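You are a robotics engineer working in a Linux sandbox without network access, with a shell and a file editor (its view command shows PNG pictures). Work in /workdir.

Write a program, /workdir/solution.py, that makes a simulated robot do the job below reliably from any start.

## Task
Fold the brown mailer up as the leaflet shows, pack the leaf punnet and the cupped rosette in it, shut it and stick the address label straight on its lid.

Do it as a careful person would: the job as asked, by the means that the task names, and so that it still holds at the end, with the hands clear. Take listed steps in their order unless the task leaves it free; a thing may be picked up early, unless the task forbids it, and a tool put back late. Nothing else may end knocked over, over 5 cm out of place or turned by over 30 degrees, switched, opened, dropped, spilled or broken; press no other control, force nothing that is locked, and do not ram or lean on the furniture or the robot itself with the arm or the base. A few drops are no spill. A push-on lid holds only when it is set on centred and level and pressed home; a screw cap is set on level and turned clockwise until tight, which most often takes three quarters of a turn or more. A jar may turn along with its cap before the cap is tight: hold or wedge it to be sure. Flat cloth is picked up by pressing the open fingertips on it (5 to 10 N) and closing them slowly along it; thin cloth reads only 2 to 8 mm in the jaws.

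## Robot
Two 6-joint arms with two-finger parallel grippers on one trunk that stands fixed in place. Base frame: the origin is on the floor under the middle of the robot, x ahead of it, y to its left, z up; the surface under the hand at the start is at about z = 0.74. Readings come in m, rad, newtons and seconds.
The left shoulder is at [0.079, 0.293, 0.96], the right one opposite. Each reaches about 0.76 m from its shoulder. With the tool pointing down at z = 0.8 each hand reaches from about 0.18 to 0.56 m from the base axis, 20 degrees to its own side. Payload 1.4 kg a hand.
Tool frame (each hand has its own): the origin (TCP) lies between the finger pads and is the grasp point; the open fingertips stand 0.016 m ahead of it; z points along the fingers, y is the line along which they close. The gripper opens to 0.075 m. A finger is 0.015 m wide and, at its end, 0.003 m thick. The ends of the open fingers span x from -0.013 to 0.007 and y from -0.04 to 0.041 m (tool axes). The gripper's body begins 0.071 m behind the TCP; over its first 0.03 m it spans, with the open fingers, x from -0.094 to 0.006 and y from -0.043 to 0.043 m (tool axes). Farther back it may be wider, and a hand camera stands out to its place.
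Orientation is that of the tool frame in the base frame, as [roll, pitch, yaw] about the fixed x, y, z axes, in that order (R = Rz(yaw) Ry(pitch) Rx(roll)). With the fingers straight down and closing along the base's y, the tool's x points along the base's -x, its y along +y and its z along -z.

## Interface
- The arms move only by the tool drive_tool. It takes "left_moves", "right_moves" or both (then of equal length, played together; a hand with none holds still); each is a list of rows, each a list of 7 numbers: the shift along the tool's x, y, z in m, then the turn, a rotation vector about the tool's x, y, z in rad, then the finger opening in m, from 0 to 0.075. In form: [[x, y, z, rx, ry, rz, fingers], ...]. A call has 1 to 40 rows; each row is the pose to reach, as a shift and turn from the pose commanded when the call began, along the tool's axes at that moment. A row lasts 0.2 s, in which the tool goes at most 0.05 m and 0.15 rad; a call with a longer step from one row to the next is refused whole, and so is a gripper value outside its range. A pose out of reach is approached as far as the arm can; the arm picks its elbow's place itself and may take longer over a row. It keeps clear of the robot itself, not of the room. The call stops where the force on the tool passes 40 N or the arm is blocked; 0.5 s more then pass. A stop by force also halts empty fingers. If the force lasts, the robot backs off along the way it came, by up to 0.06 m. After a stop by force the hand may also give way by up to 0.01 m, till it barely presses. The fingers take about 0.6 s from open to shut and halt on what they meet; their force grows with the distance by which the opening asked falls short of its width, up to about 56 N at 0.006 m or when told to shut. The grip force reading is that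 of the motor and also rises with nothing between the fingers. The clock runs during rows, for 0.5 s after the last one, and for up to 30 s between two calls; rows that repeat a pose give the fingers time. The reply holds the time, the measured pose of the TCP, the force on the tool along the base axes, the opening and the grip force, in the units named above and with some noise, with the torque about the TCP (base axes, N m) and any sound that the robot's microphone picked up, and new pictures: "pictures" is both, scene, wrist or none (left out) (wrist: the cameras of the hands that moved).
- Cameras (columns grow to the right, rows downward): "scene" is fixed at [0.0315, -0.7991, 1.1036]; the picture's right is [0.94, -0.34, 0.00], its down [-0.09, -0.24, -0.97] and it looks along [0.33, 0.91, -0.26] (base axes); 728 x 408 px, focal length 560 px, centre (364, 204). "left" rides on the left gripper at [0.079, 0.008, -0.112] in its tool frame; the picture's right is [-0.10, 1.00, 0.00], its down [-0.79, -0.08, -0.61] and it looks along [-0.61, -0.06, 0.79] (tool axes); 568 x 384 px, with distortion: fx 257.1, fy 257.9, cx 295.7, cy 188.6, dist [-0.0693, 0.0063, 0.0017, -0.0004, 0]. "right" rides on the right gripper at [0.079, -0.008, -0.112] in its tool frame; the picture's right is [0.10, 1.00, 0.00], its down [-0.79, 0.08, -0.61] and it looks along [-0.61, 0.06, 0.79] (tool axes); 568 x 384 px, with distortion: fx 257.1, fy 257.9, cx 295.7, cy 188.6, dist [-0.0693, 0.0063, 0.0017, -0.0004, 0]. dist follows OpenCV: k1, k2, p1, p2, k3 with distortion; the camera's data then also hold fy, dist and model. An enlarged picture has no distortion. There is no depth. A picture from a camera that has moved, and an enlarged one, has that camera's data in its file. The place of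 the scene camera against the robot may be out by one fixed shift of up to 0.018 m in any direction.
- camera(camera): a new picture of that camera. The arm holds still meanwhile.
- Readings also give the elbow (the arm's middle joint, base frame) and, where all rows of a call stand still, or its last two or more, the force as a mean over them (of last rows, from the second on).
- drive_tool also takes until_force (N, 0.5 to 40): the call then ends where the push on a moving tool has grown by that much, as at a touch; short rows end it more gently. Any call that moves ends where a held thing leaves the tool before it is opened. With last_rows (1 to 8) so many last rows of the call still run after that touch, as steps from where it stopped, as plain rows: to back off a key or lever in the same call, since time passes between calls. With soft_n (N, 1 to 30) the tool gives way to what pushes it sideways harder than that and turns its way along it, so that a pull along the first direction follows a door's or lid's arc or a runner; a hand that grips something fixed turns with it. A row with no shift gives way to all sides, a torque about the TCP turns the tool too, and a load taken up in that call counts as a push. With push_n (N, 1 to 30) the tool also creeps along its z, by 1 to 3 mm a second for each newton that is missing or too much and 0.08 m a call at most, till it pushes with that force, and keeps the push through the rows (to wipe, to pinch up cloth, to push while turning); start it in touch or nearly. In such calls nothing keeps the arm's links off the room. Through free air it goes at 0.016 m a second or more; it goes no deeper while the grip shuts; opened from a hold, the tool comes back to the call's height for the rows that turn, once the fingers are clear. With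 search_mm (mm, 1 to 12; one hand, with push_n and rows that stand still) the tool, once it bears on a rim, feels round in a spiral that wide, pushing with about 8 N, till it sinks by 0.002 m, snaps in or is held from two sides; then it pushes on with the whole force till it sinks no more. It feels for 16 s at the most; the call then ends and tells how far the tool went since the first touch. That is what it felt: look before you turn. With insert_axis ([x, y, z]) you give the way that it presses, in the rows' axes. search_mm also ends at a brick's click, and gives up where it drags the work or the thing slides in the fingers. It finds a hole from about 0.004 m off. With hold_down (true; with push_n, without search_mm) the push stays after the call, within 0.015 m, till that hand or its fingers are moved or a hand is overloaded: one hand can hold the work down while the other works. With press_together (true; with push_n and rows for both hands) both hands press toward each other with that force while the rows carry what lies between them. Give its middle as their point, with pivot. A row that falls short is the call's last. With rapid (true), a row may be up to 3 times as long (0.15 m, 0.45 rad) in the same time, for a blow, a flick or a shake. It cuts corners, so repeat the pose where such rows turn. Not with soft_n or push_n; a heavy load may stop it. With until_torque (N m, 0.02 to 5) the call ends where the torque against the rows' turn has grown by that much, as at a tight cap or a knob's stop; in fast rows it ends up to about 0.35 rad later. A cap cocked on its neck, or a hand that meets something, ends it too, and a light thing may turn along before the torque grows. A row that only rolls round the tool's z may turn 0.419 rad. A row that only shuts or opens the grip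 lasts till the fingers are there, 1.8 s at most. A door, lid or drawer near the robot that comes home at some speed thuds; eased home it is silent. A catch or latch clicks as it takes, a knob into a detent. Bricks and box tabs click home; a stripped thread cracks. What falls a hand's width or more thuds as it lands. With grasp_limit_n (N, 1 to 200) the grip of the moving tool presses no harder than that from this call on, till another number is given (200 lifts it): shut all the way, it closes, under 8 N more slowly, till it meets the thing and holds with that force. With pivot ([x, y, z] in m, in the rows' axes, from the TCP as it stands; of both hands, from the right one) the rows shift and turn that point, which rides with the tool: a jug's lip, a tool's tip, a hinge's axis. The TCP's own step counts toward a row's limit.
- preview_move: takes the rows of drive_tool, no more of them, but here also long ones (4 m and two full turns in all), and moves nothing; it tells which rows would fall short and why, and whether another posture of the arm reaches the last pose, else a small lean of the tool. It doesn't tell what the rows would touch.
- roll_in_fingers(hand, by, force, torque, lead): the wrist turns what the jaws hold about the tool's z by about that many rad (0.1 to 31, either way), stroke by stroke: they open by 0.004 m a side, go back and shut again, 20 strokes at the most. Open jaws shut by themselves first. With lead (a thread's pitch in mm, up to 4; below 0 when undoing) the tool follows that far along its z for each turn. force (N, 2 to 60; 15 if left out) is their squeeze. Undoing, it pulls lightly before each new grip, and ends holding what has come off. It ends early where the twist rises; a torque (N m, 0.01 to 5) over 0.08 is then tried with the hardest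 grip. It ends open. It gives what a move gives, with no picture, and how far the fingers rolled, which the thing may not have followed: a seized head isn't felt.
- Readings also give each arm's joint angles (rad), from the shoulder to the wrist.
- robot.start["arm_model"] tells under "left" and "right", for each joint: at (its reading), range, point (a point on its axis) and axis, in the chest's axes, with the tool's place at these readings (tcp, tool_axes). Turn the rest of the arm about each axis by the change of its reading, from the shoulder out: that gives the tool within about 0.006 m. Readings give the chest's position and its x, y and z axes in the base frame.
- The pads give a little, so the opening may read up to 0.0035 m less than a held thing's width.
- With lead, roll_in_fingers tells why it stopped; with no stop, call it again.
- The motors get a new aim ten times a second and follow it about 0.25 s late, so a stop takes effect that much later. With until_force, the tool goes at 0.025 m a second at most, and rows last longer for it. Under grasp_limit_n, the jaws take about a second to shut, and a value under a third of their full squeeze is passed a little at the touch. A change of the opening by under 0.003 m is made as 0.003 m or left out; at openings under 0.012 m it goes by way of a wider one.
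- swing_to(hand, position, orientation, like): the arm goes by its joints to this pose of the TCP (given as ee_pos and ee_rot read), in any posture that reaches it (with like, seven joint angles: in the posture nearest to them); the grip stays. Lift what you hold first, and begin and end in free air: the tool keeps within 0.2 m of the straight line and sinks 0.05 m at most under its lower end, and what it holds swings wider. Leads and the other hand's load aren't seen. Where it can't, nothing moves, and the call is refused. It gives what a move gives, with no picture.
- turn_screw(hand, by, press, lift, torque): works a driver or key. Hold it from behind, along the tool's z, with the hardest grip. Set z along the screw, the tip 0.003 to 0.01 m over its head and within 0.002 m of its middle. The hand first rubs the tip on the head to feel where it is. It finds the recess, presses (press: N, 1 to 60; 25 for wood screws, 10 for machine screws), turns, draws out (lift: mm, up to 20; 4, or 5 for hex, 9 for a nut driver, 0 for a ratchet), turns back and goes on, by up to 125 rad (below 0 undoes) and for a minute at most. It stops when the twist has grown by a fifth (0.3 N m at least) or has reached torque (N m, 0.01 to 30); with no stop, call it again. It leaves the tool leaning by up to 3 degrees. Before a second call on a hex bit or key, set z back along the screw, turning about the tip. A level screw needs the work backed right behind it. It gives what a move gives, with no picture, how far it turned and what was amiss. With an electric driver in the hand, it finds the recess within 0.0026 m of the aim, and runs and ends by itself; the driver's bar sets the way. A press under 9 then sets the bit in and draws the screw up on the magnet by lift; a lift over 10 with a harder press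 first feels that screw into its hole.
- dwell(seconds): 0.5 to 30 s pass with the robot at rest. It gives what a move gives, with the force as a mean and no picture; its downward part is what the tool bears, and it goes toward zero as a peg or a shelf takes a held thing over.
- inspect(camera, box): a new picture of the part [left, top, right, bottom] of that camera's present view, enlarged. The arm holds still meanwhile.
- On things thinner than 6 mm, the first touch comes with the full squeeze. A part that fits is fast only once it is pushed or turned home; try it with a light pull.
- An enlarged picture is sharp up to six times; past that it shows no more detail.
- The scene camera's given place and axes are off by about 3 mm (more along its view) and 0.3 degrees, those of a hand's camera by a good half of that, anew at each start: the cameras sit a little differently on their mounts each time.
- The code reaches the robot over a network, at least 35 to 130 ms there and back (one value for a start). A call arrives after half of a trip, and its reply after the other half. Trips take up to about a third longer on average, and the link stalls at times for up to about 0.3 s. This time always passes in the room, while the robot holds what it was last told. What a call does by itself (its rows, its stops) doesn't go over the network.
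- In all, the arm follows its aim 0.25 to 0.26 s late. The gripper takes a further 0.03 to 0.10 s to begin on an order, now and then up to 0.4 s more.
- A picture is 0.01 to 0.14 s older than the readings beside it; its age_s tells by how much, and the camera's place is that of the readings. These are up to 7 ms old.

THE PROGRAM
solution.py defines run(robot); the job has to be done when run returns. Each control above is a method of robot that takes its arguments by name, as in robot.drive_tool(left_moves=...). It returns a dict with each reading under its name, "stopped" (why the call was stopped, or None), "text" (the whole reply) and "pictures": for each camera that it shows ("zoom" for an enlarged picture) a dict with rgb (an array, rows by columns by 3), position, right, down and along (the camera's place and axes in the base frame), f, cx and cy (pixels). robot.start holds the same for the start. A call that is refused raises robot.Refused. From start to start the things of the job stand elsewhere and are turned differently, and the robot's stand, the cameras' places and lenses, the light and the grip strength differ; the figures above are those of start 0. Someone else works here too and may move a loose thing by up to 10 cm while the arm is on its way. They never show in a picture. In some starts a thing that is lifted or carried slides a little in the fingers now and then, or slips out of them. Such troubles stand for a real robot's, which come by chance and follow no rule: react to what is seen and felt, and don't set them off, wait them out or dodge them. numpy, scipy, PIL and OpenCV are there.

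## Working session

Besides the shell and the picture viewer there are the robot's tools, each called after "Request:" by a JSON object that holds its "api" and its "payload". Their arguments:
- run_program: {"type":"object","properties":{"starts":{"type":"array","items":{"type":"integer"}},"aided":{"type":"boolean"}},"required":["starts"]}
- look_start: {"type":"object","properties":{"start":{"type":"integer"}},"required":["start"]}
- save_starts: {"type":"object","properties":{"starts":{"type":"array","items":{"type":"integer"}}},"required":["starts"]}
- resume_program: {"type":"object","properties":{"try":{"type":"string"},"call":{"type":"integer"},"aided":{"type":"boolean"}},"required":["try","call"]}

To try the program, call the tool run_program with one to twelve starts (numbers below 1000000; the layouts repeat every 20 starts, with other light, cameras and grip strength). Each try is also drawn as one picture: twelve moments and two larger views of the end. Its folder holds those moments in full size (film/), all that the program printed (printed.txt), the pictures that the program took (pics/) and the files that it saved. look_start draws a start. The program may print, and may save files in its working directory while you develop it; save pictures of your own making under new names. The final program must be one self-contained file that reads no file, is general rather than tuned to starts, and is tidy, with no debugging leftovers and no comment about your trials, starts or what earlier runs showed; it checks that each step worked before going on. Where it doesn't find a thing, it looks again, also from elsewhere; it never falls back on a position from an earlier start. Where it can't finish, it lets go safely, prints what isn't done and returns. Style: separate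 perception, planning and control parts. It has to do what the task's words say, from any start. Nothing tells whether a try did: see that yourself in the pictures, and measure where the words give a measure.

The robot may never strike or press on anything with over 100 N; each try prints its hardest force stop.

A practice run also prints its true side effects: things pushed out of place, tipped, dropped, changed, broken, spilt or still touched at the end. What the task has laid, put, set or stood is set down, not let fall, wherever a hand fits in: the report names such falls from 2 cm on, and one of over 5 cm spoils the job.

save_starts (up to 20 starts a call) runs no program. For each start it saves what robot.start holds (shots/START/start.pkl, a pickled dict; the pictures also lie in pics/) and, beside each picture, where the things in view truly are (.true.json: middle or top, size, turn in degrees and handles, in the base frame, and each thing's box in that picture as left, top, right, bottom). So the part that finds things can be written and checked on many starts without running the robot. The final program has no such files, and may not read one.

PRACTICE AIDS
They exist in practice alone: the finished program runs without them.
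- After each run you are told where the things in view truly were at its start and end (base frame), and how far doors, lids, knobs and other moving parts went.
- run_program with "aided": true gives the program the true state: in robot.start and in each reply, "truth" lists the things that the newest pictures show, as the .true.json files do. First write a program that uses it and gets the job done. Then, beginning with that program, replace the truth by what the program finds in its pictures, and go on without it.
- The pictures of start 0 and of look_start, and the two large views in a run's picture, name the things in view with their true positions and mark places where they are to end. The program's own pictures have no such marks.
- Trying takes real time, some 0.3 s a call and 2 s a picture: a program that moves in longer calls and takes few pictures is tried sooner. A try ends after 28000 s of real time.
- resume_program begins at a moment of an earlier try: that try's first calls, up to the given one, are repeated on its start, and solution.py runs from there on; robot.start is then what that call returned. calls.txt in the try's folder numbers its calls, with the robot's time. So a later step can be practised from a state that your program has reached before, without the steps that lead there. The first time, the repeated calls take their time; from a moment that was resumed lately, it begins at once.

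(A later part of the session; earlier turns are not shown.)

```bash
cd /workdir && sed -n 303,352p src/m_job.py; cat src/k_hands.py
```

```text
        hands.press(OTHER[side], HOLD_FORCE)
        if self.rig.clicks == clicks:
            self.rig.dwell(20)
        self.track(side, dict.fromkeys(parts, 12) | {"back": 5}, others=[self.mailer.folded(**dict.fromkeys(parts, 50))])
        if self.side_stands(side) and (stood or self.rig.clicks > clicks):
            self.latched.add(side)

    def side_stands(self, side):
        outer, top, inner = map(self.mailer.degrees, side_parts(side))
        return outer > 78 and top + inner > 155

    def reach_under(self, stroke):
        """Tip the held mailer while the stroke's finger gets under its side flap."""
        holder = OTHER[stroke.hand]
        low = self.rig[holder].goal
        try:
            self.hands.lift(holder, 0.026)
            self.rig.settle(holder, 0.003, 2)
            self.scene.mailer = stroke.rows[0][1].mailer
            self.hands.follow(stroke, parts=slice(1))
        finally:
            self.rig[holder].bias = np.zeros(6)
            self.hands.move(holder, low)
            self.hands.press(holder, HOLD_FORCE)

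    def flatten(self, side):
        """Squeeze the rolled wall flat, which also tells where it stands. Rocking frees a tab that has caught on the base."""
        arm, (across, along) = self.rig[side], self.mailer.pose[:3, :2].T
        self.rig.grip(side, 0, rows=6, grasp_limit_n=45)
        if arm.width > 1.25 * WALL_WIDTH:
            ways = [from_rotvec(along * SIDE[side] * angle * DEG) @ arm.goal[:3, :3] for angle in (12, -3, 14, 0)]
            self.hands.move(side, *tip_pose(np.array(ways), apply(arm.goal, TIP)))
        if not 0.7 * WALL_WIDTH < arm.width < 1.25 * WALL_WIDTH:
            raise Trouble("the wall is not flat between the jaws")
        off = across @ (arm.tip() - apply(self.mailer.pose, SIDE[side] * RIDGE * X))
        self.scene.mailer = self.mailer.placed(shift(off * across) @ self.mailer.pose)

    def stroke_down(self, side, force):
        """Let the jaws slide down the wall with a light grip, so that they draw its inner half toward the slot."""
        arm, across = self.rig[side], self.mailer.pose[:3, 0]
        astride = shift(across * (across @ arm.lag())) @ arm.goal
        self.rig.grip(side, arm.width + 0.004, rows=3, grasp_limit_n=9)
        self.rig.grip(side, 0, rows=8)
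        with contextlib.suppress(Trouble):
            self.hands.move(side, shift(-0.01 * Z) @ astride, speed=0.015, push=-force * Z)
        self.hands.press(side, 0)
        self.rig.grip(side, arm.width + 0.004, grasp_limit_n=200)
        self.hands.move(side, astride)

    # ------------------------------------------------------------------ the goods


# ======================================================================
# Control: moves and strokes in the scene
# ======================================================================

class Hands:
    """Plans moves that keep clear of the scene, and carries them out."""

    def __init__(self, rig, scene):
        self.rig, self.scene = rig, scene

    def judge(self, hand, other_arm=None, without=()):
        other_arm = self.rig[OTHER[hand]].balls() if other_arm is None else other_arm
        return Judge(self.rig[hand], self.scene.things(without), other_arm)

    def room(self, hand, opening):
        blocks = {"table": TABLE} | TRUNK | self.scene.things() | self.scene.mailer.boxes()
        return Room(hand, blocks, self.rig[OTHER[hand]].balls(), opening)

    def go(self, hand, T, opening=None, settle=True):
        """Go to a pose through free air. The jaws shut before they leave, or open once they have room."""
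        arm = self.rig[hand]
        opening = arm.opening if opening is None else opening
        if opening < arm.opening - 0.003:
            self.rig.grip(hand, opening, rows=3)
        space = self.room(hand, max(opening, arm.width))
        way = space.way(inverse(hand, arm.goal), inverse(hand, T))
        rows = self.rig.eased(hand, self.rig.swing(hand, [forward(hand, q) for q in way]))
        gaps = [min(space.gaps(inverse(hand, row)).min(), 0.008) for row in rows]
        if not self.rig.play({hand: rows}, {hand: [arm.opening] * np.argmax(gaps) + [opening]}, {hand: np.zeros(3)}):
            raise Trouble(f"the {hand} arm was stopped on its way")
        arm.learn()
        if settle:
            self.rig.settle(hand, 0.0015, 2)
            arm.learn()
            arm.bias = np.zeros(6)

    def park(self, hand, opening=None):
        s = SIDE[hand]
        T = tip_pose(rot_z(s * 0.5) @ rot_y(-0.3) @ DOWN, [0.34, -s * 0.38, 1.02])
        if opening is not None or not np.allclose(T, self.rig[hand].goal):
            self.go(hand, T, opening, settle=False)

    def plan(self, hand, keys, other_arm=None, without=(), onward=False):
        """A stroke through the keys; `onward`, it starts as the hand now stands."""
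        arm = self.rig[hand]
        if onward:
            mailer = self.scene.mailer
            here = Key(mailer, "base", apply(inv(mailer.pose) @ arm.goal, keys[0].tool) / MM, arm.push @ mailer.pose[:3, :3],
                       arm.opening / MM)
            here.tool, here.ways, here.reached = keys[0].tool, arm.goal[None, :3, :3], True
            keys = [here, *keys]
        return Stroke(self.judge(hand, other_arm, without), keys)

    def follow(self, stroke, approach=True, parts=slice(None)):
        """Carry out a stroke, or some parts of it."""
        hand = stroke.hand
        if stroke.cost > 100:
            raise Trouble(f"the {hand} hand has no room for its next stroke")
        if approach:
            self.go(hand, stroke.rows[0][0], stroke.rows[0][1].opening)
        for rows in stroke.parts()[parts]:
            poses, keys = zip(*rows)
            last = keys[-1]
            self.play({hand: poses}, {hand: [key.opening for key in keys]}, {hand: [key.force() for key in keys]})
            self.scene.mailer = last.mailer
            if last.settle:
                self.rig.settle(hand)
            if last.insist:
                self.insist(hand)
            if last.wait:
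                self.rig.dwell(last.wait)

    def do(self, hand, keys, onward=False):
        self.follow(self.plan(hand, keys, onward=onward), not onward)

    def play(self, *rows, **options):
        if not self.rig.play(*rows, **options):
            raise Trouble("a move was stopped: " + str(self.rig.reply["stopped"]))

    def insist(self, hand):
        """Push harder, against the other hand, till the stroke has got where it was meant to."""
        arm, other = self.rig[hand], self.rig[OTHER[hand]]
        way = unit(arm.push * [1, 1, 0])
        for _ in range(8):
            short = (other.lag() - arm.lag()) @ way
            if short < 0.005:
                return
            self.play({hand: [arm.goal] * 4}, None, {hand: arm.push + way * min(1.2, 0.3 + 50 * short)})
        raise Trouble(f"the {hand} finger does not get on")

    def move(self, hand, *poses, speed=0.04, push=None, **options):
        """Take the fingertips straight through the poses."""
        rows = self.rig.eased(hand, self.rig.line(hand, poses, speed))
        self.play({hand: rows}, None, None if push is None else {hand: push}, **options)

    def press(self, hand, force):
        """Change gradually to a downward push of that force."""
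        arm = self.rig[hand]
        self.play({hand: [arm.goal] * 5}, None, {hand: arm.push + np.outer([0.25, 0.5, 0.75, 1], -force * Z - arm.push)})

    def lift(self, hand, height):
        """Ease off and rise from where the fingers are."""
        arm = self.rig[hand]
        arm.goal = shift(arm.lag() * Z) @ arm.goal
        rows = [arm.goal] * 3 + self.rig.line(hand, [shift(height * Z) @ arm.goal], 0.06)
        self.play({hand: rows}, None, {hand: np.outer([0.6, 0.3, 0], arm.push)})

    def let_go(self, hand):
        """Ease off, open the jaws and draw them back in the plane of their pads, along the fingers if the arm can."""
        arm = self.rig[hand]
        with contextlib.suppress(Trouble):
            self.press(hand, 0)
        self.rig.grip(hand, max(arm.opening, arm.width + 0.006, 0.027), grasp_limit_n=200)
        back, slant = grid((0.075, 0.055, 0.035), np.arange(-45, 46, 15) * DEG)
        ends = arm.goal @ shift(-back[:, None] * rot_y(slant)[:, :, 2])
        cost = self.judge(hand, without=EVERYTHING).cost(ends, arm.opening, {}) + np.abs(slant) / (1.5 * DEG) - 500 * back
        with contextlib.suppress(Trouble):
            self.move(hand, ends[np.argmin(cost + 200 * (ends[:, 2, 3] < arm.goal[2, 3]))], speed=0.06)

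    def carry(self, hand, panel, goal, down=0):
        """Move with a held panel till the mailer is in the goal's state."""
        arm, start = self.rig[hand], self.scene.mailer
        grasp = inv(start.poses()[panel]) @ shift(arm.lag() * [1, 1, 0]) @ arm.goal
        self.move(hand, *(start.toward(goal, t).poses()[panel] @ grasp for t in np.arange(1, 9) / 8), speed=0.06, push=-down * Z)
        self.scene.mailer = goal

    def transport(self, hand, site, height=0.012):
        """Lift the mailer a little by its front wall, and set it down at the site, or where it is held up."""
        arm, mailer = self.rig[hand], self.scene.mailer
        self.lift(hand, height)
        self.scene.mailer = mailer.placed(shift(height * Z) @ mailer.site())
        for stop in way_to(mailer, site, self.judge(hand).things)[0]:
            self.carry(hand, "front", mailer.placed(shift(height * Z) @ stop))
            if np.linalg.norm(arm.lag()[:2]) > 0.02:
                back = shift(arm.lag() * [1, 1, 0])
                site, arm.goal = back @ stop, back @ arm.goal
                break
        self.rig.settle(hand, 0.002, 3)
        self.move(hand, shift(-height * Z) @ arm.goal)
        arm.bias = np.zeros(6)
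        self.scene.mailer = mailer.placed(site)

    def make_way(self, stroke):
        """Park the other hand if it is near the stroke."""
        other = OTHER[stroke.hand]
        if gap_between(stroke.swept(), self.rig[other].balls()) < 0.07:
            self.park(other)

    def drag(self, goal, force=DRAG_FORCE):
        """Press the blank with a fingertip of each hand and slide it to the goal."""
        start = self.scene.mailer.site()
        holds = drag_holds(self.scene.mailer, goal, {hand: self.judge(hand, NO_ARM) for hand in HANDS})
        above = {hand: shift(0.03 * Z) @ start @ holds[hand] for hand in HANDS}
        if gap_between(arm_balls("left", inverse("left", above["left"]), 0), self.rig["right"].balls()) < 0.05:
            self.park("right")
        for hand in HANDS:
            self.go(hand, above[hand], 0.0)
        self.play({h: self.rig.eased(h, self.rig.line(h, [shift(1.5 * MM * Z) @ start @ holds[h]], 0.04)) for h in HANDS})
        self.play({h: [start @ holds[h]] * 3 for h in HANDS}, None, {h: np.outer([0.4, 0.8, 1], -force * Z) for h in HANDS})
        ways = {h: apply(goal @ holds[h], TIP) - apply(start @ holds[h], TIP) for h in HANDS}
        count = int(max(map(np.linalg.norm, ways.values())) / 0.008) + 3
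        stages = [blend(start, goal, min(k / count, 1), np.zeros(3)) for k in range(1, count + 3)]
        self.play({h: [stage @ holds[h] for stage in stages] for h in HANDS}, None,
                  {h: force * (0.42 * ways[h] / (np.linalg.norm(ways[h]) + 0.002) - Z) for h in HANDS})
        for _ in range(2):
            self.play({h: [self.rig[h].goal] * 3 for h in HANDS}, None,
                      {h: self.rig[h].push - np.clip(100 * self.rig[h].lag(), -1.5, 1.5) * [1, 1, 0] for h in HANDS})
        self.scene.mailer = self.scene.mailer.placed(goal)
        ends = {h: shift(self.rig[h].lag() * [1, 1, 0]) @ self.rig[h].goal for h in HANDS}
        self.play({h: [shift(z * MM * Z) @ ends[h] for z in (0, 0, 0, 4, 12, 30, 50, 60)] for h in HANDS}, None,
                  {h: np.outer([1, 0.5, 0], -force * Z) for h in HANDS})
```

```bash
cd /workdir && cat src/g_folds.py
```

```text
# ======================================================================
# Planning: the folds. Each is a list of keys for the hand on the given side of the mailer.
# ======================================================================

SETTING_TIME, EAR_LEAST = 12, 85
WALLS = ("back", "front")


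class Spring:
    """How far to fold a crease so that it stays at some angle: it keeps a share of what is beyond its elastic range."""

    ELASTIC, FARTHEST = 9, 160

    def __init__(self):
        self.shares, self.folds = [0.67], {}

    def top_for(self, name, rest):
        top, rested = self.folds.get(name, (self.ELASTIC, 0))
        return min(top + (rest - rested) / np.median(self.shares), self.FARTHEST)

    def note(self, name, top, rest):
        if 0.5 < rest / (top - self.ELASTIC) < 0.85:
            self.folds[name] = top, rest
            self.shares.append(rest / (top - self.ELASTIC))


def grasp_ways(mailer, panel, into, spread):
    """Orientations with the pads on a panel's faces, pointing about along `into` in the flat blank's axes."""
    tilt = rot_z(-yaw_of(mailer.pose)) @ mailer.poses()[panel][:3, :3]
    z = unit(into)
    ways = tilt @ rot_z(np.arange(-spread, spread + 1, 6) * DEG) @ np.column_stack([np.cross(Z, z), Z, z])
    return np.concatenate([ways, ways @ rot_z(np.pi)])


ASTRIDE = (rot_x(np.arange(-24, 49, 3) * DEG)[:, None] @ rot_y(np.array([-6, 0, 6]) * DEG)
           @ rot_z(np.pi / 2) @ DOWN).reshape(-1, 3, 3)


BOTH_TIPS = (rot_z(np.arange(0, 360, 15) * DEG)[:, None] @ rot_y(np.arange(-45, 46, 9) * DEG) @ DOWN).reshape(-1, 3, 3)


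def edge_way(side, trace, lean, bow):
    """The pads stand along the heading `trace` and lean across it; given for the right hand."""
    R = rot_z(trace * DEG) @ rot_x(lean * DEG) @ DOWN @ rot_y(-bow * DEG)
    return np.diag([SIDE[side], 1, 1]) @ R @ np.diag([1, SIDE[side], 1])


def hold_down(mailer, panel, u, v, opening):
    """Press a panel on the table with both fingertips."""
    def key(w, push=0, **options):
        return Key(mailer, panel, (u, v, w), (0, 0, -push), opening, BOTH_TIPS, **options)

    return [key(55), key(1.5, rows=10, rigid=True), key(1.5, 24, rows=4, rigid=True), key(1.5, 24, rigid=True)]


def scoop_back(mailer, side):
    """Raise the back of the flat blank: a pad pushes on the edge of the wing, lifts it by friction and slips under."""
    s = SIDE[side]
    inward = heading(252 * DEG) * [s, 1, 1]

    def key(angle, way, pinch, lift, deep, rows, above=0, stop=True, **options):
        return Key(mailer.folded(back=angle), side + " wing", [92 * s, 194.5, above - 1.2] + deep * inward,
                   pinch * inward + lift * Z, 75, edge_way(side, *way), (-5.2, -s * 37.5, 0), rows, stop, **options)

    first = (182, 10, 0)
    keys = [key(0, first, 0, 0, -8, 1, 25), key(0, first, 0, 0, -8, 4, 5, settle=True), key(0, first, 0, -2, -8, 4),
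            key(0, first, 6, -1, 0, 6, stop=False), key(0, first, 6, -1, 0, 2), key(8, first, 6, 1, 0, 7),
            key(8, (180, 12, 30), 6, 1, 0, 8), key(8, (148, 22, 30), 5, 1, 0, 8), key(16, (148, 22, 30), 3.5, 1.5, 0, 4),
            key(30, (148, 22, 30), 3, 1.5, 3, 6), key(50, (155, 22, 30), 2, 1, 10, 7),
            key(70, (160, 22, 30), 0.5, 1.2, 20, 8, wait=SETTING_TIME), key(50, (155, 22, 30), 0, 0, 10, 6, stop=False),
            key(24, (150, 22, 30), 0, 0, 0, 6, stop=False)]
    away = key(24, (150, 22, 30), 0, 0, -10, 6, 35)
    away.point[0] += s * 70 * MM
    return keys + [away]


def rocked(mailer):
    """The blank with its raised back pressed flat, so that its front stands off the table."""
    angle = min(mailer.angles["back"] - 3 * DEG, 28 * DEG)
    return Mailer(mailer.pose @ PANELS["back"].fold(-angle), mailer.angles | {"back": angle})


def rock(mailer, side):
    """Rock the blank: one fingertip presses just behind the back crease, and the base comes up against the other."""
    s, blank, behind = SIDE[side], rocked(mailer), 14
    angle = blank.angles["back"]
    ahead = np.sqrt(77.5 ** 2 - (behind * np.sin(angle)) ** 2) - behind * np.cos(angle)
    way = edge_way(side, 180, np.arctan2(ahead * np.sin(angle), behind + ahead * np.cos(angle)) / DEG, 42)

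    def key(w, push=0, **options):
        return Key(blank, "back", (45 * s, 49 + behind, w), (0, 0, -push), 75, way, (4, -s * 38.7, 0), **options)

    return [key(47), key(1.5, rows=10), key(1.5, 24, rows=4), key(1.5, 24)]


def sweep_front(mailer, side):
    """Fold the front wall of the rocked blank by its edge."""
    s, blank, start = SIDE[side], rocked(mailer), mailer.angles["front"] / DEG

    def key(angle, pinch, lift, opening, rows, point=(45, -112.9, -1.5), way=(180, -12, 20), up=22, **options):
        return Key(blank.folded(front=angle), "front", np.multiply(point, (s, 1, 1)), (0, pinch, lift), opening,
                   edge_way(side, *way), (0, s * opening / 2, -up), rows, **options)

    top = partial(key, 100, 0, 3.5, 24, way=(180, -5, 25), up=18)
    return [key(start, 0, 0, 50, 1, (45, -140, 23)), key(start, 0, 0, 50, 5, (45, -124, -8), settle=True),
            key(start, 3, 1, 50, 5), key(start, 3, 2, 50, 2, stop=True), key(max(start, 30), 2.5, 3.5, 50, 6, stop=True),
            key(70, 0, 3.5, 36, 6), top(5), top(1, stop=True), key(70, 0, 1, 36, 5), key(30, 0, 0, 50, 6),
            key(30, 0, 0, 50, 6, (55, -165, 19))]


def push_back(mailer, side, top):
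    """Fold the raised back wall to `top` and hold it there.

    At first the fingers' straight edge pushes on the lid's corner, as the wing would give way; then their tips move
    down to the wall itself.
    """
    s, start, lid = SIDE[side], mailer.degrees("back"), mailer.degrees("lid")
    ways = [rot_x(-lean * DEG) @ rot_y(s * bow * DEG) @ rot_z(np.pi / 2 + s * skew * DEG) @ DOWN
            for lean in range(-10, 31, 5) for bow in range(20, 41, 5) for skew in range(-20, 21, 10)]

    def corner(angle, u, v, deep, push=0, **options):
        bent = mailer.folded(back=angle, lid=max(lid, 9 * (push > 0)))
        return Key(bent, "lid", (s * u, v, 0), (-0.4 * s * push, -0.4 * push, push), 0, ways, (5, 0, -deep), **options)

    def behind(angle, u, v, w, push=0, **options):
        return Key(mailer.folded(back=angle), "back", (s * u, v, w), (0, 0, push), **options)

    if start < 70:
        deep = min(20, 2.3 * start)
        keys = [corner(start, 95, 220, -25), corner(start, 92, 214, deep, settle=True), corner(start, 79, 207, deep, stop=True),
                *(corner(angle, 79, 203, 26, 1.5, rows=5, stop=True) for angle in (35, 50, 65, 80) if start + 8 < angle <= top)]
    else:
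        keys = [behind(start, 130, 166, -30), behind(start, 80, 166, -14)]
    if top < 90:
        keys[-1].wait = SETTING_TIME
        return keys + [corner(28, 82, 207, 20), corner(28, 95, 220, 20), corner(28, 100, 220, -30)]
    stages = [(95, 76, 170, -4, 1.5), (112, 66, 135, -4, 2), (130, 55, 102, -3, 3)]
    return [*keys, *(behind(*stage, stop=True) for stage in stages), behind(top, 55, 98, -3, 4),
            behind(top, 55, 98, -3, 4, rows=2, wait=SETTING_TIME), *(behind(*stage[:4], stage[4] / 2) for stage in stages[::-1]),
            behind(84, 95, 160, -22), behind(84, 150, 160, -28)]


def take_front(mailer, side):
    """Pinch the front wall, which stands it upright."""
    s, angle = SIDE[side], min(mailer.angles["front"], np.pi / 2)
    v = -49 - (64 * np.cos(angle) + 33 / np.tan(angle)) / 2
    ways = grasp_ways(mailer.folded(front=90), "front", Y, 48)
    ways = ways[ways[:, 0, 2] * s < -0.45]
    taken = Mailer(mailer.pose @ shift([0, (v + 49) * MM, 0]), mailer.angles).folded(front=90)
    u, opening = (38, 36) if mailer.angles[side + " outer"] > 1 else (48, 56)
    return [Key(mailer, "base", (s * (u + 20), v, 83), opening=opening, ways=ways),
            Key(mailer, "base", (s * u, v, 33), opening=opening, ways=ways, rigid=True, rows=8),
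            Key(taken, "base", (s * u, -49, 33), ways=ways, rigid=True, rows=8, later_push=HOLD_FORCE)]


def back_is_free(mailer):
    """Whether no side stands yet, which would brace the back wall."""
    return all(mailer.degrees(side + " outer") < 78 for side in HANDS)


def fold_ear(mailer, side, wall, top):
    """Push an ear far round with one finger while the other backs its wall, so that it springs back square.

    A free wall tips over unless the ear is pushed near its end.
    """
    name, s, t = f"{side} {wall} ear", SIDE[side], 1 if wall == "back" else -1
    start = mailer.angles[name] / DEG
    ways = np.array([rot_z(s * t * skew * DEG) @ rot_y(s * by * DEG) @ rot_z((1 - s * t) * np.pi / 2) @ DOWN
                     for skew in range(-6, 31, 6) for by in range(6, 55, 3)])

    def key(angle, radius, height, opening, w=-2, push=0, **options):
        return Key(mailer.folded(**{name: angle}), name, (s * (80 + radius), t * (49 + height), w), (0, 0, push),
                   opening, ways, (0, -s * opening / 2, 0), **options)

    radii, openings = (30, 30, 30, 30, 28), (38, 38, 38, 35, 33)
    if wall == "back" and back_is_free(mailer):
        radii, openings = (37, 39, 38, 35, 31), (38, 38, 38, 39, 36)
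    sweep = [key(*stage, push=2) for stage in zip((0, 28, 50, 75, 100), radii, (14, 19, 24, 27, 29), openings) if stage[0] > start - 1]
    gap = 2 + 24 * np.sin(top * DEG)
    return [key(start, 62, 50, 38, -14), key(start, max(radii[0], 32), 14, 38, -12, settle=True), *sweep,
            key(125, 26, 29, 26, push=2, rows=3, stop=True), key(top, 24, 28, gap, push=2, rows=5),
            key(top, 24, 28, gap, push=2, rows=2, wait=SETTING_TIME), key(125, 26, 27, 26, push=1, rows=5),
            key(100, 28, 25, 34, -3), key(90, 30, 25, 38, -14), key(90, 30, 55, 38, -45)]


def side_key(mailer, side, angles, radius, v, w, push=0, drag=0, opening=0, **options):
    """A fingertip lies behind the inner wall; of open jaws it is the inner one."""
    s = SIDE[side]
    if opening:
        options |= {"ways": ASTRIDE, "tool": (0, s * opening / 2, 0)}
    folded = mailer.folded(**dict(zip(side_parts(side), angles)))
    return Key(folded, side + " inner", (s * (153.1 + radius), v, w), (s * drag, 0, push), opening, **options)


def stand_outer(mailer, side):
    """For a flap that is curled already: the lower finger stands its outer wall up before the upper one folds the rest."""
    s, start = SIDE[side], max(mailer.degrees(side + " outer"), 30)

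    def key(angles, tilt, opening, push=0, down=0, w=-2, **options):
        folded = mailer.folded(**dict(zip(side_parts(side), angles)))
        return Key(folded, side + " outer", (s * 131, -8, w), (-s * down, 0, push), opening, rot_y(s * tilt * DEG) @ ASTRIDE,
                   (0, -s * opening / 2, 0), **options)

    outside = key((start, 0, 0), 52, 54)
    outside.point += outside.mailer.poses()[side + " outer"][:3, :3].T @ mailer.pose[:3, :3] @ [s * 0.06, 0, 0.01]
    outside.mailer = mailer.folded(**{side + " outer": start})
    return [outside, key((start, 55, 55), 52, 54, w=-6, rows=8), key((max(start, 72), 50, 45), 50, 54, 3, rows=4),
            key((91, 45, 35), 45, 54, 4, rows=5, stop=True), key((91, 55, 40), 22, 50, 4, 1.5, rows=5),
            key((91, 65, 55), 0, 45, 3, 2, rows=5, stop=True)]


def roll_side(mailer, side):
    """Sweep the raised side flap up, roll it in over the ears and bring the jaws round it; or go on from where it is."""
    key, start = partial(side_key, mailer, side), [mailer.degrees(name) for name in side_parts(side)]
    closing = [key((91, 72, 55), 45, -6, -3, 2, 1, 60, stop=True), key((90, 75, 80), 45, -5, -3, 2, 0.5, 36, rows=5, stop=True),
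               key((90, 85, 88), 44, -5, -1.5, opening=18, rows=5, stop=True, later_push=20)]
    if sum(start) > 235:
        return [key(start, -20, -5, -14, opening=36), key(start, 40, -5, -14, opening=36), closing[-1]]
    if sum(start[1:]) > 25:
        return [*stand_outer(mailer, side), key((91, 72, 55), 45, -6, -3, 1, 2.5, 46, rows=4, stop=True), *closing[1:]]
    return [key((8, 0, 0), 78, -34, -11), key((8, 0, 0), 50, -34, -9, stop=True),
            key((35, 0, 0), 47, -20, -10, 1.5), key((60, 0, 0), 42, -12, -4, 1.5), key((91, 0, 0), 38, -8, -3, 2, stop=True),
            key((91, 20, 0), 38, -8, -3, 3, opening=1), key((91, 30, 0), 39, -8, -3, 3, opening=66, rows=12, stop=True),
            key((91, 55, 10), 42, -8, -3, 3, 1, 66), key((91, 70, 25), 45, -8, -3, 3, 1, 66, stop=True), *closing]


def ear_works(mailer, side):
    """The strokes for those ears of a side that are not in yet."""
    return [fold_ear(mailer, side, wall, 148) for wall in WALLS if mailer.degrees(f"{side} {wall} ear") < EAR_LEAST]


def roll_works(mailer, side):
    ears = [f"{side} {wall} ear" for wall in WALLS]
    return [roll_side(mailer.folded(**{ear: max(mailer.degrees(ear), 90) for ear in ears}), side)]


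def press_ridge(mailer, side, force):
    """Leave the side wall and press its ridge home."""
    s = SIDE[side]

    def key(v, w, opening, push=0, **options):
        return Key(mailer, "base", (s * 80, v, w), (0, 0, -push), opening, ASTRIDE, **options)

    return [key(-5, 20, 30), key(-12, 80, 30, rows=6), key(-12, 80, 0, rows=4), key(-10, 65, 0, rows=4),
            key(-10, 65, 0, force, rows=4), key(-10, 65, 0, force, rows=3, stop=True), key(-10, 66, 0, rows=2),
            key(-25, 100, 0)]
```

```bash
cd /workdir && cat src/e_stroke.py; cat dev/full.py; cat dev/r2.py
```

```text
# ======================================================================
# Planning: strokes of a hand on the mailer
# ======================================================================

def orientation_grid(leans=90, rolls=24, widest=66 * DEG):
    """Evenly spread orientations of a tool that points more or less down."""
    k = np.arange(leans)
    by, toward = np.arccos(1 - (1 - np.cos(widest)) * k / (leans - 1)), k * np.pi * (3 - np.sqrt(5))
    leaned = rot_z(toward) @ rot_y(by) @ rot_z(-toward)
    return (leaned[:, None] @ rot_z(np.arange(rolls) * 2 * np.pi / rolls) @ DOWN).reshape(-1, 3, 3)


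ANY_WAY = orientation_grid()
NO_ARM = np.array([[0, 0, 0, 0.001]])
TABLE = (shift([0.5, 0.0, TABLE_TOP - 0.1]), cuboid(2.0, 2.0, 0.2))


def shortage(have, want, scale):
    return (np.maximum(want - have, 0) / scale) ** 2


class Key:
    """A moment of a stroke: a point of the tool lies at a point of a panel and pushes.

    Lengths are in mm and forces in N, along the axes of the flat blank; `ways` are the tool's allowed orientations
    in the level frame of the mailer, and `later_push` is a downward push that is to follow at this pose.
    """

    def __init__(self, mailer, panel, point, push=(0, 0, 0), opening=0, ways=ANY_WAY, tool=(0, 0, 0), rows=1,
                 stop=False, rigid=False, wait=0, settle=False, insist=False, later_push=0):
        self.mailer, self.panel, self.rows, self.rigid = mailer, panel, rows, rigid
        self.stop, self.wait, self.settle, self.insist = stop or settle or insist or wait > 0, wait, settle, insist
        self.point, self.push = np.array(point) * MM, np.array(push, float)
        self.opening, self.tool = opening * MM, TIP + np.array(tool) * MM
        self.ways = rot_z(yaw_of(mailer.pose)) @ np.reshape(ways, (-1, 3, 3))
        self.reached, self.later_cost, self.later_push = False, 0, later_push

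    def place(self):
        return apply(self.mailer.poses()[self.panel], self.point)

    def force(self):
        return self.mailer.poses()[self.panel][:3, :3] @ self.push

    def span(self):
        """The opening with which the hand is rated: what is held between the jaws is not in their way."""
        return max(self.opening, 0.022 * self.rigid)

    def poses(self):
        return tip_pose(self.ways, self.place(), self.tool)

    def strain(self):
        return self.force() - self.later_push * Z

    def cost(self, judge):
        return np.zeros(1) if self.reached else judge.cost(self.poses(), self.span(), self.slabs(), self.strain()) + self.later_cost

    def slabs(self):
        """The panels as obstacles. Those being touched are thickened on their far side, so nothing goes through."""
        slabs = self.mailer.boxes()
        if self.opening == 0 and abs(self.point[2]) > CARD / 3:
            for name in family(self.panel):
                if name == self.panel or abs(self.mailer.angles[name]) < 20 * DEG and self.panel != "base":
                    slabs[name] = slabs[name][0] @ shift(-np.sign(self.point[2]) * BACKING / 2 * Z), PANELS[name].thick_slab
        return slabs

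    def toward(self, other, t):
        """The moment a fraction t of the way to the other key."""
        between = copy.copy(other)
        between.mailer = self.mailer.toward(other.mailer, t)
        point = self.point if self.panel == other.panel else apply(inv(self.mailer.poses()[other.panel]), self.place())
        push = self.force() @ self.mailer.poses()[other.panel][:3, :3]
        between.point, between.push = point + t * (other.point - point), push + t * (other.push - push)
        between.opening = self.opening + t * (other.opening - self.opening)
        between.tool = self.tool + t * (other.tool - self.tool)
        between.stop = other.stop and t == 1
        return between


class Judge:
    """Rates poses of one hand: 0 is comfortable and clear of everything, a few is tight, 100 or more will not do."""

    def __init__(self, arm, things, other_arm):
        self.arm, self.other_arm = arm, other_arm
        self.things = Blocks(TRUNK | things)

    def parts(self, poses, opening, slabs, push=(0, 0, 0)):
        """The costs of each pose by cause; `slabs` are the panels, which only the fingertips may come near.

        The command for a push lies well beyond the pose, and has to keep off the robot's plinth too.
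        """
        q = inverse(self.arm.hand, poses)
        readings = q - self.arm.calibration.values[:6]
        margin = joint_margin(readings)
        costs = {"joints": shortage(margin, 0.3, 0.12) + 100 * (margin < 0.06),
                 "stretch": shortage(q[:, 2] - FOREARM_BEND, 1.1, 0.25)}
        live = np.flatnonzero(margin >= 0.06)
        if len(live) == 0:
            return costs
        balls = arm_balls(self.arm.hand, q[live], opening)
        tips = apply(poses[live], TIP + np.outer([-0.5, 0.5], Y) * opening)
        from_tips = np.linalg.norm(balls[:, :, None, :3] - tips[:, None], axis=3).min(2)
        padded = balls + np.clip(0.16 * from_tips - 5 * MM, -5 * MM, 8 * MM)[..., None] * [0, 0, 0, 1]
        panels = Blocks({"table": TABLE} | slabs)
        found = dict(zip(panels.names, shortage(panels.gaps(padded[:, :-5]), 0, 3 * MM)))
        gaps = self.things.gaps(balls[:, :-5])
        found |= zip(self.things.names, shortage(gaps, 15 * MM, 6 * MM) + 100 * (gaps < 2 * MM))
        gap = gap_between(balls, self.other_arm)
        found["other arm"] = shortage(gap, 35 * MM, 10 * MM) + 100 * (gap < 10 * MM)
        if np.linalg.norm(push) > 5:
            commanded = arm_balls(self.arm.hand, readings[live] + self.arm.lead(q[live], push), opening)
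            gap = Blocks({"plinth": PLINTH}).gaps(commanded[:, :-5])[0]
            found["command"] = shortage(gap, 8 * MM, 5 * MM) + 100 * (gap < -12 * MM)
        for name, cost in found.items():
            costs[name] = np.zeros(len(poses))
            costs[name][live] = cost
        return costs

    def cost(self, poses, opening, slabs, push=(0, 0, 0)):
        return sum(self.parts(poses, opening, slabs, push).values()) + 0.5 * (1 + poses[:, 2, 2])


class Stroke:
    """The rows of a stroke through its keys, with the tool turned the best way at each."""

    def __init__(self, judge, keys, step=0.008):
        self.hand = judge.arm.hand
        chosen, self.cost = self._best_ways(judge, keys)
        self.corners = list(zip(chosen, keys))
        self.rows = self.corners[:1]
        for A, B, a, b in zip(chosen, chosen[1:], keys, keys[1:]):
            way = 2 * np.linalg.norm(a.toward(b, 0.5).place() - a.place())
            turn = np.abs(inverse(self.hand, A) - inverse(self.hand, B)).max()
            count = max(b.rows, int(max(way / step, turn / 0.09) + 0.5))
            for t in np.arange(1, count + 1) / count:
                key = a.toward(b, t)
                self.rows.append((tip_pose(blend(A, B, t)[:3, :3], key.place(), key.tool), key))
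        self.cost += 100 * (judge.arm.margin(np.array([T for T, _ in self.rows])).min() < 0.01)

    def _best_ways(self, judge, keys, kept=250):
        layers, total, before, best = [], None, None, None
        for key in keys:
            poses, cost = key.poses(), key.cost(judge)
            best = best if key.rigid and layers else np.argsort(cost)[:kept]
            q, cost, parents = inverse(self.hand, poses[best]), cost[best], None
            if total is not None:
                moves = total + 2 * ((q[:, None] - before) ** 2).sum(2) + 1e4 * key.rigid * (1 - np.eye(len(q), len(before)))
                parents, cost = moves.argmin(1), cost + moves.min(1)
            layers.append((poses[best], parents))
            total, before = cost, q
        at, chosen = total.argmin(), []
        for poses, parents in layers[::-1]:
            chosen.insert(0, poses[at])
            at = None if parents is None else parents[at]
        return chosen, total.min()

    def samples(self, count):
        return [self.rows[int(k)] for k in np.linspace(0, len(self.rows) - 1, count)]

    def swept(self):
        """Balls that fill the room which the arm and the moving panels need."""
        arm = np.vstack([arm_balls(self.hand, inverse(self.hand, T), key.opening) for T, key in self.corners + self.samples(10)])
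        arm = arm[np.unique(np.round(arm / 0.014), axis=0, return_index=True)[1]]
        points = np.array([borders(key.mailer)[0, ::6] for _, key in self.samples(16)])
        moving = points[np.linalg.norm(points - points[0], axis=2) > 0.03]
        return np.vstack([arm, np.pad(moving, ((0, 0), (0, 1)), constant_values=-0.014)])

    def parts(self):
        """The rows from one stop to the next."""
        ends = [k + 1 for k, (_, key) in enumerate(self.rows[:-1]) if k and key.stop]
        return [self.rows[a:b] for a, b in zip([0] + ends, ends + [None])]


def swept(strokes):
    return np.vstack([NO_ARM, *(stroke.swept() for stroke in strokes)])


# ======================================================================
# Planning: where the mailer should lie for the next strokes, and how to drag it there
# ======================================================================

SITES = level_pose(*grid(np.arange(0.29, 0.445, 0.0125), np.arange(-0.2, 0.201, 0.02), TABLE_TOP + CARD / 2,
                         np.arange(-115, -64, 5) * DEG))
DRAG_FORCE, HOLD_FORCE = 13, 20
UPRIGHT = orientation_grid(14, 12, 36 * DEG)


def crowding(mailer, moves, things, every=7):
    """The cost of the mailer's nearness to the things, after each of the moves. Brushing the leaflet does no harm."""
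    gaps = things.gaps(moved_balls(moves, np.pad(borders(mailer)[0, ::every], ((0, 0), (0, 1)))))
    return sum(shortage(gap, 10 * MM, 12 * MM) if name == "leaflet" else shortage(gap, 14 * MM, 5 * MM) + 40 * (gap < MM)
               for name, gap in zip(things.names, gaps))


def total_cost(strokes, things):
    """The cost of strokes, and of the room that the mailer takes up meanwhile."""
    crowded = max(crowding(key.mailer, np.eye(4)[None], things, 2)[0] for stroke in strokes for _, key in stroke.corners)
    return sum(stroke.cost for stroke in strokes) + crowded


def rough_cost(strokes, moves, judges, every):
    """The cost of strokes after each of the moves, were the tool's turn against the mailer left as it is."""
    total = 0
    for stroke in strokes:
        judge = judges[stroke.hand]
        costs = [judge.cost(moves @ T, key.span(), {}, key.strain()) + crowding(key.mailer, moves, judge.things) / 3
                 for T, key in stroke.corners[::-every]]
        total += 2 * np.mean(costs, axis=0) + 0.5 * np.max(costs, axis=0)
    return total


def apart(sites, site):
    """How unlike some sites are to another: 1 for a shift of 25 mm, or a turn of 8 degrees."""
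    return np.hypot(np.linalg.norm(sites[:, :2, 3] - site[:2, 3], axis=1) / 0.025, wrap(yaw_of(sites) - yaw_of(site)) / (8 * DEG))


def way_to(mailer, site, things):
    """The sites by which the mailer gets to the given one, round a corner if need be, and the cost of that way."""
    here = mailer.site()
    start, end = (np.array([*T[:3, 3], yaw_of(T)]) for T in (here, site))
    xs, ys, _, yaws = np.linspace(start, end, 3).T
    corners = np.column_stack(grid(xs, [*ys, ys.min() - 0.04, ys.max() + 0.04], end[2], yaws))
    stages = np.concatenate([np.linspace(start, corners, 7), np.linspace(corners, end, 7)[1:]])
    crowded = crowding(mailer, level_pose(*stages.reshape(-1, 4).T) @ inv(here), things, 3).reshape(len(stages), -1)
    corners = level_pose(*corners.T)
    legs = np.array([apart(corners, here), apart(corners, site)])
    longer = legs.sum(0) - apart(site[None], here)
    brushing = (np.maximum(crowded[1:] - max(crowded[-1, 0], 2), 0).reshape(2, 6, -1).mean(1) * legs).sum(0)
    cost = 2 * np.maximum(crowded.max(0) - max(crowded[0, 0], crowded[-1, 0], 2), 0) + 0.3 * brushing + 0.5 * longer
    best = cost.argmin()
    return [corners[best], site][int(longer[best] < 0.01):], cost[best]


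def choose_site(mailer, plan, usual, judges):
    """The site at which the strokes that `plan` makes for a mailer are easiest, and what they cost there."""
    here, things = mailer.site(), judges["left"].things
    toll = 0.15 * apart(SITES, here) + (apart(SITES, usual) / 5) ** 2
    among, best, found = np.arange(len(SITES)), usual, {}
    for _ in range(3):
        strokes = plan(mailer.placed(best), without=EVERYTHING)
        for every, kept in ((4, 160), (1, 60)):
            guess = toll[among] + rough_cost(strokes, SITES[among] @ inv(best), judges, every)
            among = among[np.argsort(guess)[:kept]]
        for _ in range(4):
            if len(among):
                k, site = among[0], SITES[among[0]]
                toll[k] += way_to(mailer, site, things)[1]
                found[k] = total_cost(plan(mailer.placed(site)), things)
                among = among[apart(SITES[among], site) > 1]
        k = min(found, key=lambda k: found[k] + toll[k])
        best, among = SITES[k], np.setdiff1d(np.flatnonzero(apart(SITES, SITES[k]) < 3.5), list(found))
    return best, found[k]


def drag_holds(mailer, goal, judges):
    """For each hand, a pose in the mailer's frame at which its fingertip can press and take the blank, or the shut box, to the goal."""
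    stages = [mailer.toward(mailer.placed(goal), t) for t in (0, 0.5, 1)]
    options = {}
    for hand in HANDS:
        spots = ([(45, 0)] + [(115, 0), (180, 0)] * int(mailer.degrees(hand + " outer") < 4)
                 + [(45, 80), (45, 160)] * int(mailer.degrees("back") < 4))
        w = LID_TOP if mailer.degrees("lid") > 80 else CARD / 2 / MM
        holds = np.concatenate([tip_pose(UPRIGHT, np.array([SIDE[hand] * u, v, w]) * MM) for u, v in spots])
        cost = sum(judges[hand].cost(stage.pose @ holds, 0, stage.boxes(), -DRAG_FORCE * Z)
                   + shortage(apply(stage.pose @ holds, TIP)[:, 0], 0.28, 0.01) for stage in stages)
        best = np.argsort(cost.reshape(len(spots), -1))[:, :3] + len(UPRIGHT) * np.arange(len(spots))[:, None]
        options[hand] = [(holds[k], cost[k], [arm_balls(hand, inverse(hand, stage.pose @ holds[k]), 0) for stage in stages])
                         for k in best.ravel()]

    def pair_cost(pair):
        (A, cost_a, balls_a), (B, cost_b, balls_b) = pair
        gap = min(map(gap_between, balls_a, balls_b))
        return cost_a + cost_b + shortage(gap, 0.04, 0.004) + shortage(np.linalg.norm(A[:3, 3] - B[:3, 3]), 0.22, 0.05)

    pair = min(itertools.product(*options.values()), key=pair_cost)
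    if pair_cost(pair) > 100:
        raise Trouble("the hands cannot both reach the mailer to drag it")
    return {hand: option[0] for hand, option in zip(HANDS, pair)}

import traceback,time as _time
USE_TRUTH=True; STOP_AFTER=None; DEV={'O':np.eye(4)}
TN={'label':'address label','board':'small brown potting board','punnet':'leaf punnet','rosette':'cupped rosette'}
def lean_pic(p):
    p=copy.copy(p); p.depth=p.depth.astype(np.float16); return p
def truly(robot,M):
    O=DEV['O']; t=true_mailer(robot.seen,M.placed(inv(O)@M.pose)); return t.placed(O@t.pose)
def differ(M,t,names):
    d=untwist(inv(t.pose)@M.pose); k={v:SHORT[n] for n,v in LONG.items()}
    a={k[n]:(M.angles[n]-t.angles[n])/DEG for n in names}
    bad=np.linalg.norm(d[:2])>.004 or abs(d[5])>2*DEG or any(abs(x)>(7 if n[1:] not in('t','i') else 14) for n,x in a.items())
    return bad,'%.1f %.1f %.1f %.1f° '%(*d[:3]*1000,d[5]/DEG)+' '.join(f'{n}{x:+.0f}' for n,x in a.items() if abs(x)>2.5)
_best=best_fit
def best_fit(*a): DEV['tracker']=t=_best(*a); DEV['targs']=a; return t
def complete(rig,hand,M,names,most=2):
    r=rig.robot; tried=set()
    for n in names:
        for cam in (hand,'scene'):
            if most and n not in [LONG.get(k) for k in r.seen] and 'truth' in r.start:
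                c=rig.camera(cam); at=c.project(apply(M.poses()[n],np.r_[CENTRE[n],0]*MM))
                if 0<at[0]<c.width and 0<at[1]<c.height:
                    at=np.clip(at,[50,34],[c.width-50,c.height-34]); r.inspect(camera=cam,box=[int(x) for x in (*(at-[50,34]),*(at+[50,34]))]); most-=1
def shown(M,r):
    seen={SHORT[n] for n in r.seen if n in SHORT}; return re.sub(r'(\w+)=',lambda m:m[1]+('=' if m[1] in seen else '?'),show(M))
_track=Eye.track
def track(s,hand,spreads,*a,**k):
    r=s.rig.robot; r.seen={}; err=None; DEV['tracker']=None
    try: _track(s,hand,spreads,*a,**k)
    except Trouble as e: err=e
    tr=DEV['tracker']
    if tr is None: raise err
    complete(s.rig,hand,tr.mailer,tr.loose)
    t=truly(r,tr.mailer) if r.seen else None
    bad,txt=differ(tr.mailer,t,[LONG[n] for n in r.seen if n in LONG]) if t else (False,'')
    say(f"  #{r.calls} track {hand[0]}{len(tr.maps)} s={tr.support():.2f}",shown(t,r) if t else show(tr.mailer),'|',txt,'BAD'*int(bad),err or '',goods(r,t) if t else '')
    pics,*rest=DEV['targs']; keep(f'tr_{r.calls:04d}',([lean_pic(p) for p in pics],*rest,t,list(r.seen)))
    if t and USE_TRUTH and (bad or err): s.scene.mailer=t
    elif err: raise err
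Eye.track=track
_search=Look.search
def search(s,pictures,frame,reach,turn):
    T,rating=_search(s,pictures,frame,reach,turn); r=DEV['robot']; n=next(k for k,v in LOOKS.items() if v is s); t=r.truth.get(TN.get(n.replace('loose ','')))
    e=' err %.1f %.1f %.1f°'%(*(T[:2,3]-apply(DEV['O'],t['centre'])[:2])*1000,wrap(yaw_of(T)-t['yaw']*DEG)/DEG) if t else ''
    say(f'  #{r.calls} look {n} {reach[0]:.2f} r={rating:.2f} (%.0f %.0f %.0f)'%(*T[:2,3]*1000,yaw_of(T)/DEG)+e)
    keep(f'lk_{r.calls:04d}',(n,[lean_pic(p) for p in pictures],frame,reach,turn,t,DEV['O'])); return T,rating
Look.search=search
_psc=Eye.place_scene_camera
def psc(s):
    r=s.rig.robot; _psc(s); M=s.scene.mailer
    if r.seen:
        DEV['O']=np.eye(4); DEV['O']=M.site()@inv(truly(r,M).site()); say(f'  #{r.calls} blank',show(M),'offset',(M.pose[:2,3]-apply(inv(DEV['O']),M.pose[:3,3])[:2])*1000,'%.1f°'%(yaw_of(DEV['O'])/DEG),len(s.sightings),len(s.blanks))
Eye.place_scene_camera=psc
_follow=Hands.follow
def follow(s,stroke,*a,**k):
    if k.get('parts',slice(None)).start is None: say(f'  #{s.rig.robot.calls} {stroke.hand} stroke on {stroke.rows[-1][1].panel} cost %.1f'%stroke.cost,why(s,stroke) if stroke.cost>12 else '')
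    _follow(s,stroke,*a,**k)
def why(s,S):
    J=s.judge(S.hand); worst={}
    for T,k in S.rows[::2]:
        for n,c in J.parts(T[None],k.span(),k.slabs(),k.strain()).items(): worst[n]=max(worst.get(n,0),c[0])
    return {n:round(float(c)) for n,c in worst.items() if c>2}
Hands.follow=follow
_site=Job.site_for
def site_for(s,*a):
    T,c=_site(s,*a); say('  site (%.0f %.0f %.0f) %.1f'%(*T[:2,3]*1000,yaw_of(T)/DEG,c)); return T,c
Job.site_for=site_for
def save(job,name):
    rig=copy.copy(job.rig); rig.lenses={n:copy.copy(l) for n,l in rig.lenses.items()}
    for l in rig.lenses.values(): l.rgb=l.depth=None
    r=job.rig.robot; keep(f'ck_{r.calls:04d}',(r.calls,(rig,job.scene,job.spring,job.holds,DEV['O'],DEV['stage'],{k:v for k,v in job.__dict__.items() if k not in('rig','scene','spring','holds','hands','eye')}))); say(f'#{r.calls} {name} t={job.rig.reply["time"]:.0f}')
def stepped(name):
    f=getattr(Job,name)
    def g(s,*a):
        save(s,name+' '+' '.join(x for x in a if isinstance(x,str)))
        try: return f(s,*a)
        except Trouble as e: say('  TROUBLE',e); raise
    setattr(Job,name,g)
for _n in 'scoop lift_back sweep set_back set_ear roll put_in straighten_lid set_wing bend_flap tuck_flap stick_label fold_sides pack knock'.split(): stepped(_n)
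_note=Spring.note
def note(s,name,top,rest): say('  spring %s top %.0f rest %.1f share %.3f'%(name,top,rest,rest/(top-9))); _note(s,name,top,rest)
Spring.note=note
def begin(robot):
    if 'CHECKPOINT' in globals():
        robot,rig,scene,spring,holds,DEV['O'],stage,*more=restore(robot)
        for l in rig.lenses.values(): l.depth=np.full((l.height,l.width),9,np.float32)
        job=object.__new__(Job); job.rig,job.scene,job.spring,job.holds=rig,scene,spring,holds; job.hands=Hands(rig,scene); job.eye=Eye(job.hands); job.latched=set(); job.site_cost=130; job.closer='left'; job.__dict__.update(*more)
    else: robot=Spy(robot); job=Job(robot); stage=None
    DEV['robot']=robot; DEV['stage']=stage; return job
def go_on(job):
    stages=job.stages(); names=list(stages); t0=_time.time()
    try:
        for n in names[names.index(DEV['stage']) if DEV['stage'] else 0:]:
            DEV['stage']=n; stages[n]()
            if n==STOP_AFTER: break
        print('done',DEV['stage'])
    except Exception as e:
        print('FAILED in',DEV['stage'],repr(e)); say(traceback.format_exc()[-900:] if not isinstance(e,Trouble) else '')
    save(job,'end real %.0f'%(_time.time()-t0))
def run(robot): go_on(begin(robot))
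WATCH=False
def spot(rig,M):
    r=rig.robot
    if DEV['stage'] in('folding the wings','shutting the lid') and TN['punnet'] not in r.seen and 'truth' in r.start:
        c=rig.camera('scene'); at=np.clip(c.project(apply(M.pose,[.028,0,.01])),[62,36],[c.width-62,c.height-36]); r.inspect(camera='scene',box=[int(x) for x in (*(at-[61,35]),*(at+[61,35]))])
def goods(r,t):
    P={n[0]:apply(inv(t.pose)@DEV['O'],r.seen[TN[n]]['centre'])*1000 for n in GOODS if TN[n] in r.seen}
    return ' '.join('%s(%.0f,%.0f,%.0f)'%(n,*p) for n,p in P.items() if abs(p[0])<90)
def follow2(s,stroke,approach=True,parts=slice(None),**o):
    if not WATCH: return follow(s,stroke,approach,parts=parts,**o)
    r=s.rig.robot; P=stroke.parts(); idx=list(range(len(P)))[parts]
    for j in idx:
        (follow if j==0 else _follow)(s,stroke,approach and j==idx[0],parts=slice(j or None,j+1),**o); k=P[j][-1][1]; a=s.rig[stroke.hand]
        r.seen={}; complete(s.rig,stroke.hand,k.mailer,[k.panel if k.panel!='base' else 'front']); r.camera(camera=stroke.hand) if WATCH>2 else 0; r.camera(camera='scene') if WATCH>1 or not r.seen else 0; spot(s.rig,k.mailer); t=truly(r,k.mailer)
        f3=lambda v:'%.0f,%.0f,%.0f'%tuple(v*1000); say('     #%d'%r.calls,f3(apply(inv(t.poses()[k.panel])@a.tool(),k.tool)),'/',f3(k.point),'lag',f3(a.lag()@t.pose[:3,:3]),'w%.0f'%(a.width*1000),shown(t,r),goods(r,t))
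Hands.follow=follow2

_flat=Job.flatten
def flat(s,side):
    a=s.mailer.pose[:3,3]; c=s.rig.robot.calls
    try: _flat(s,side)
    finally: say('  flat w%.1f moved %.1f calls %d'%(s.rig[side].width*1000,(s.mailer.pose[:3,3]-a)@s.mailer.pose[:3,0]*1000,s.rig.robot.calls-c))
Job.flatten=flat
_bring=Job.bring
def bring(s,hand,site,*a):
    say('  #%d bring %s (%.0f %.0f %.0f)'%(s.rig.robot.calls,hand,*site[:2,3]*1000,yaw_of(site)/DEG)); _bring(s,hand,site,*a)
Job.bring=bring
USE_TRUTH=False; WATCH=0
def run(robot): go_on(begin(robot))
```

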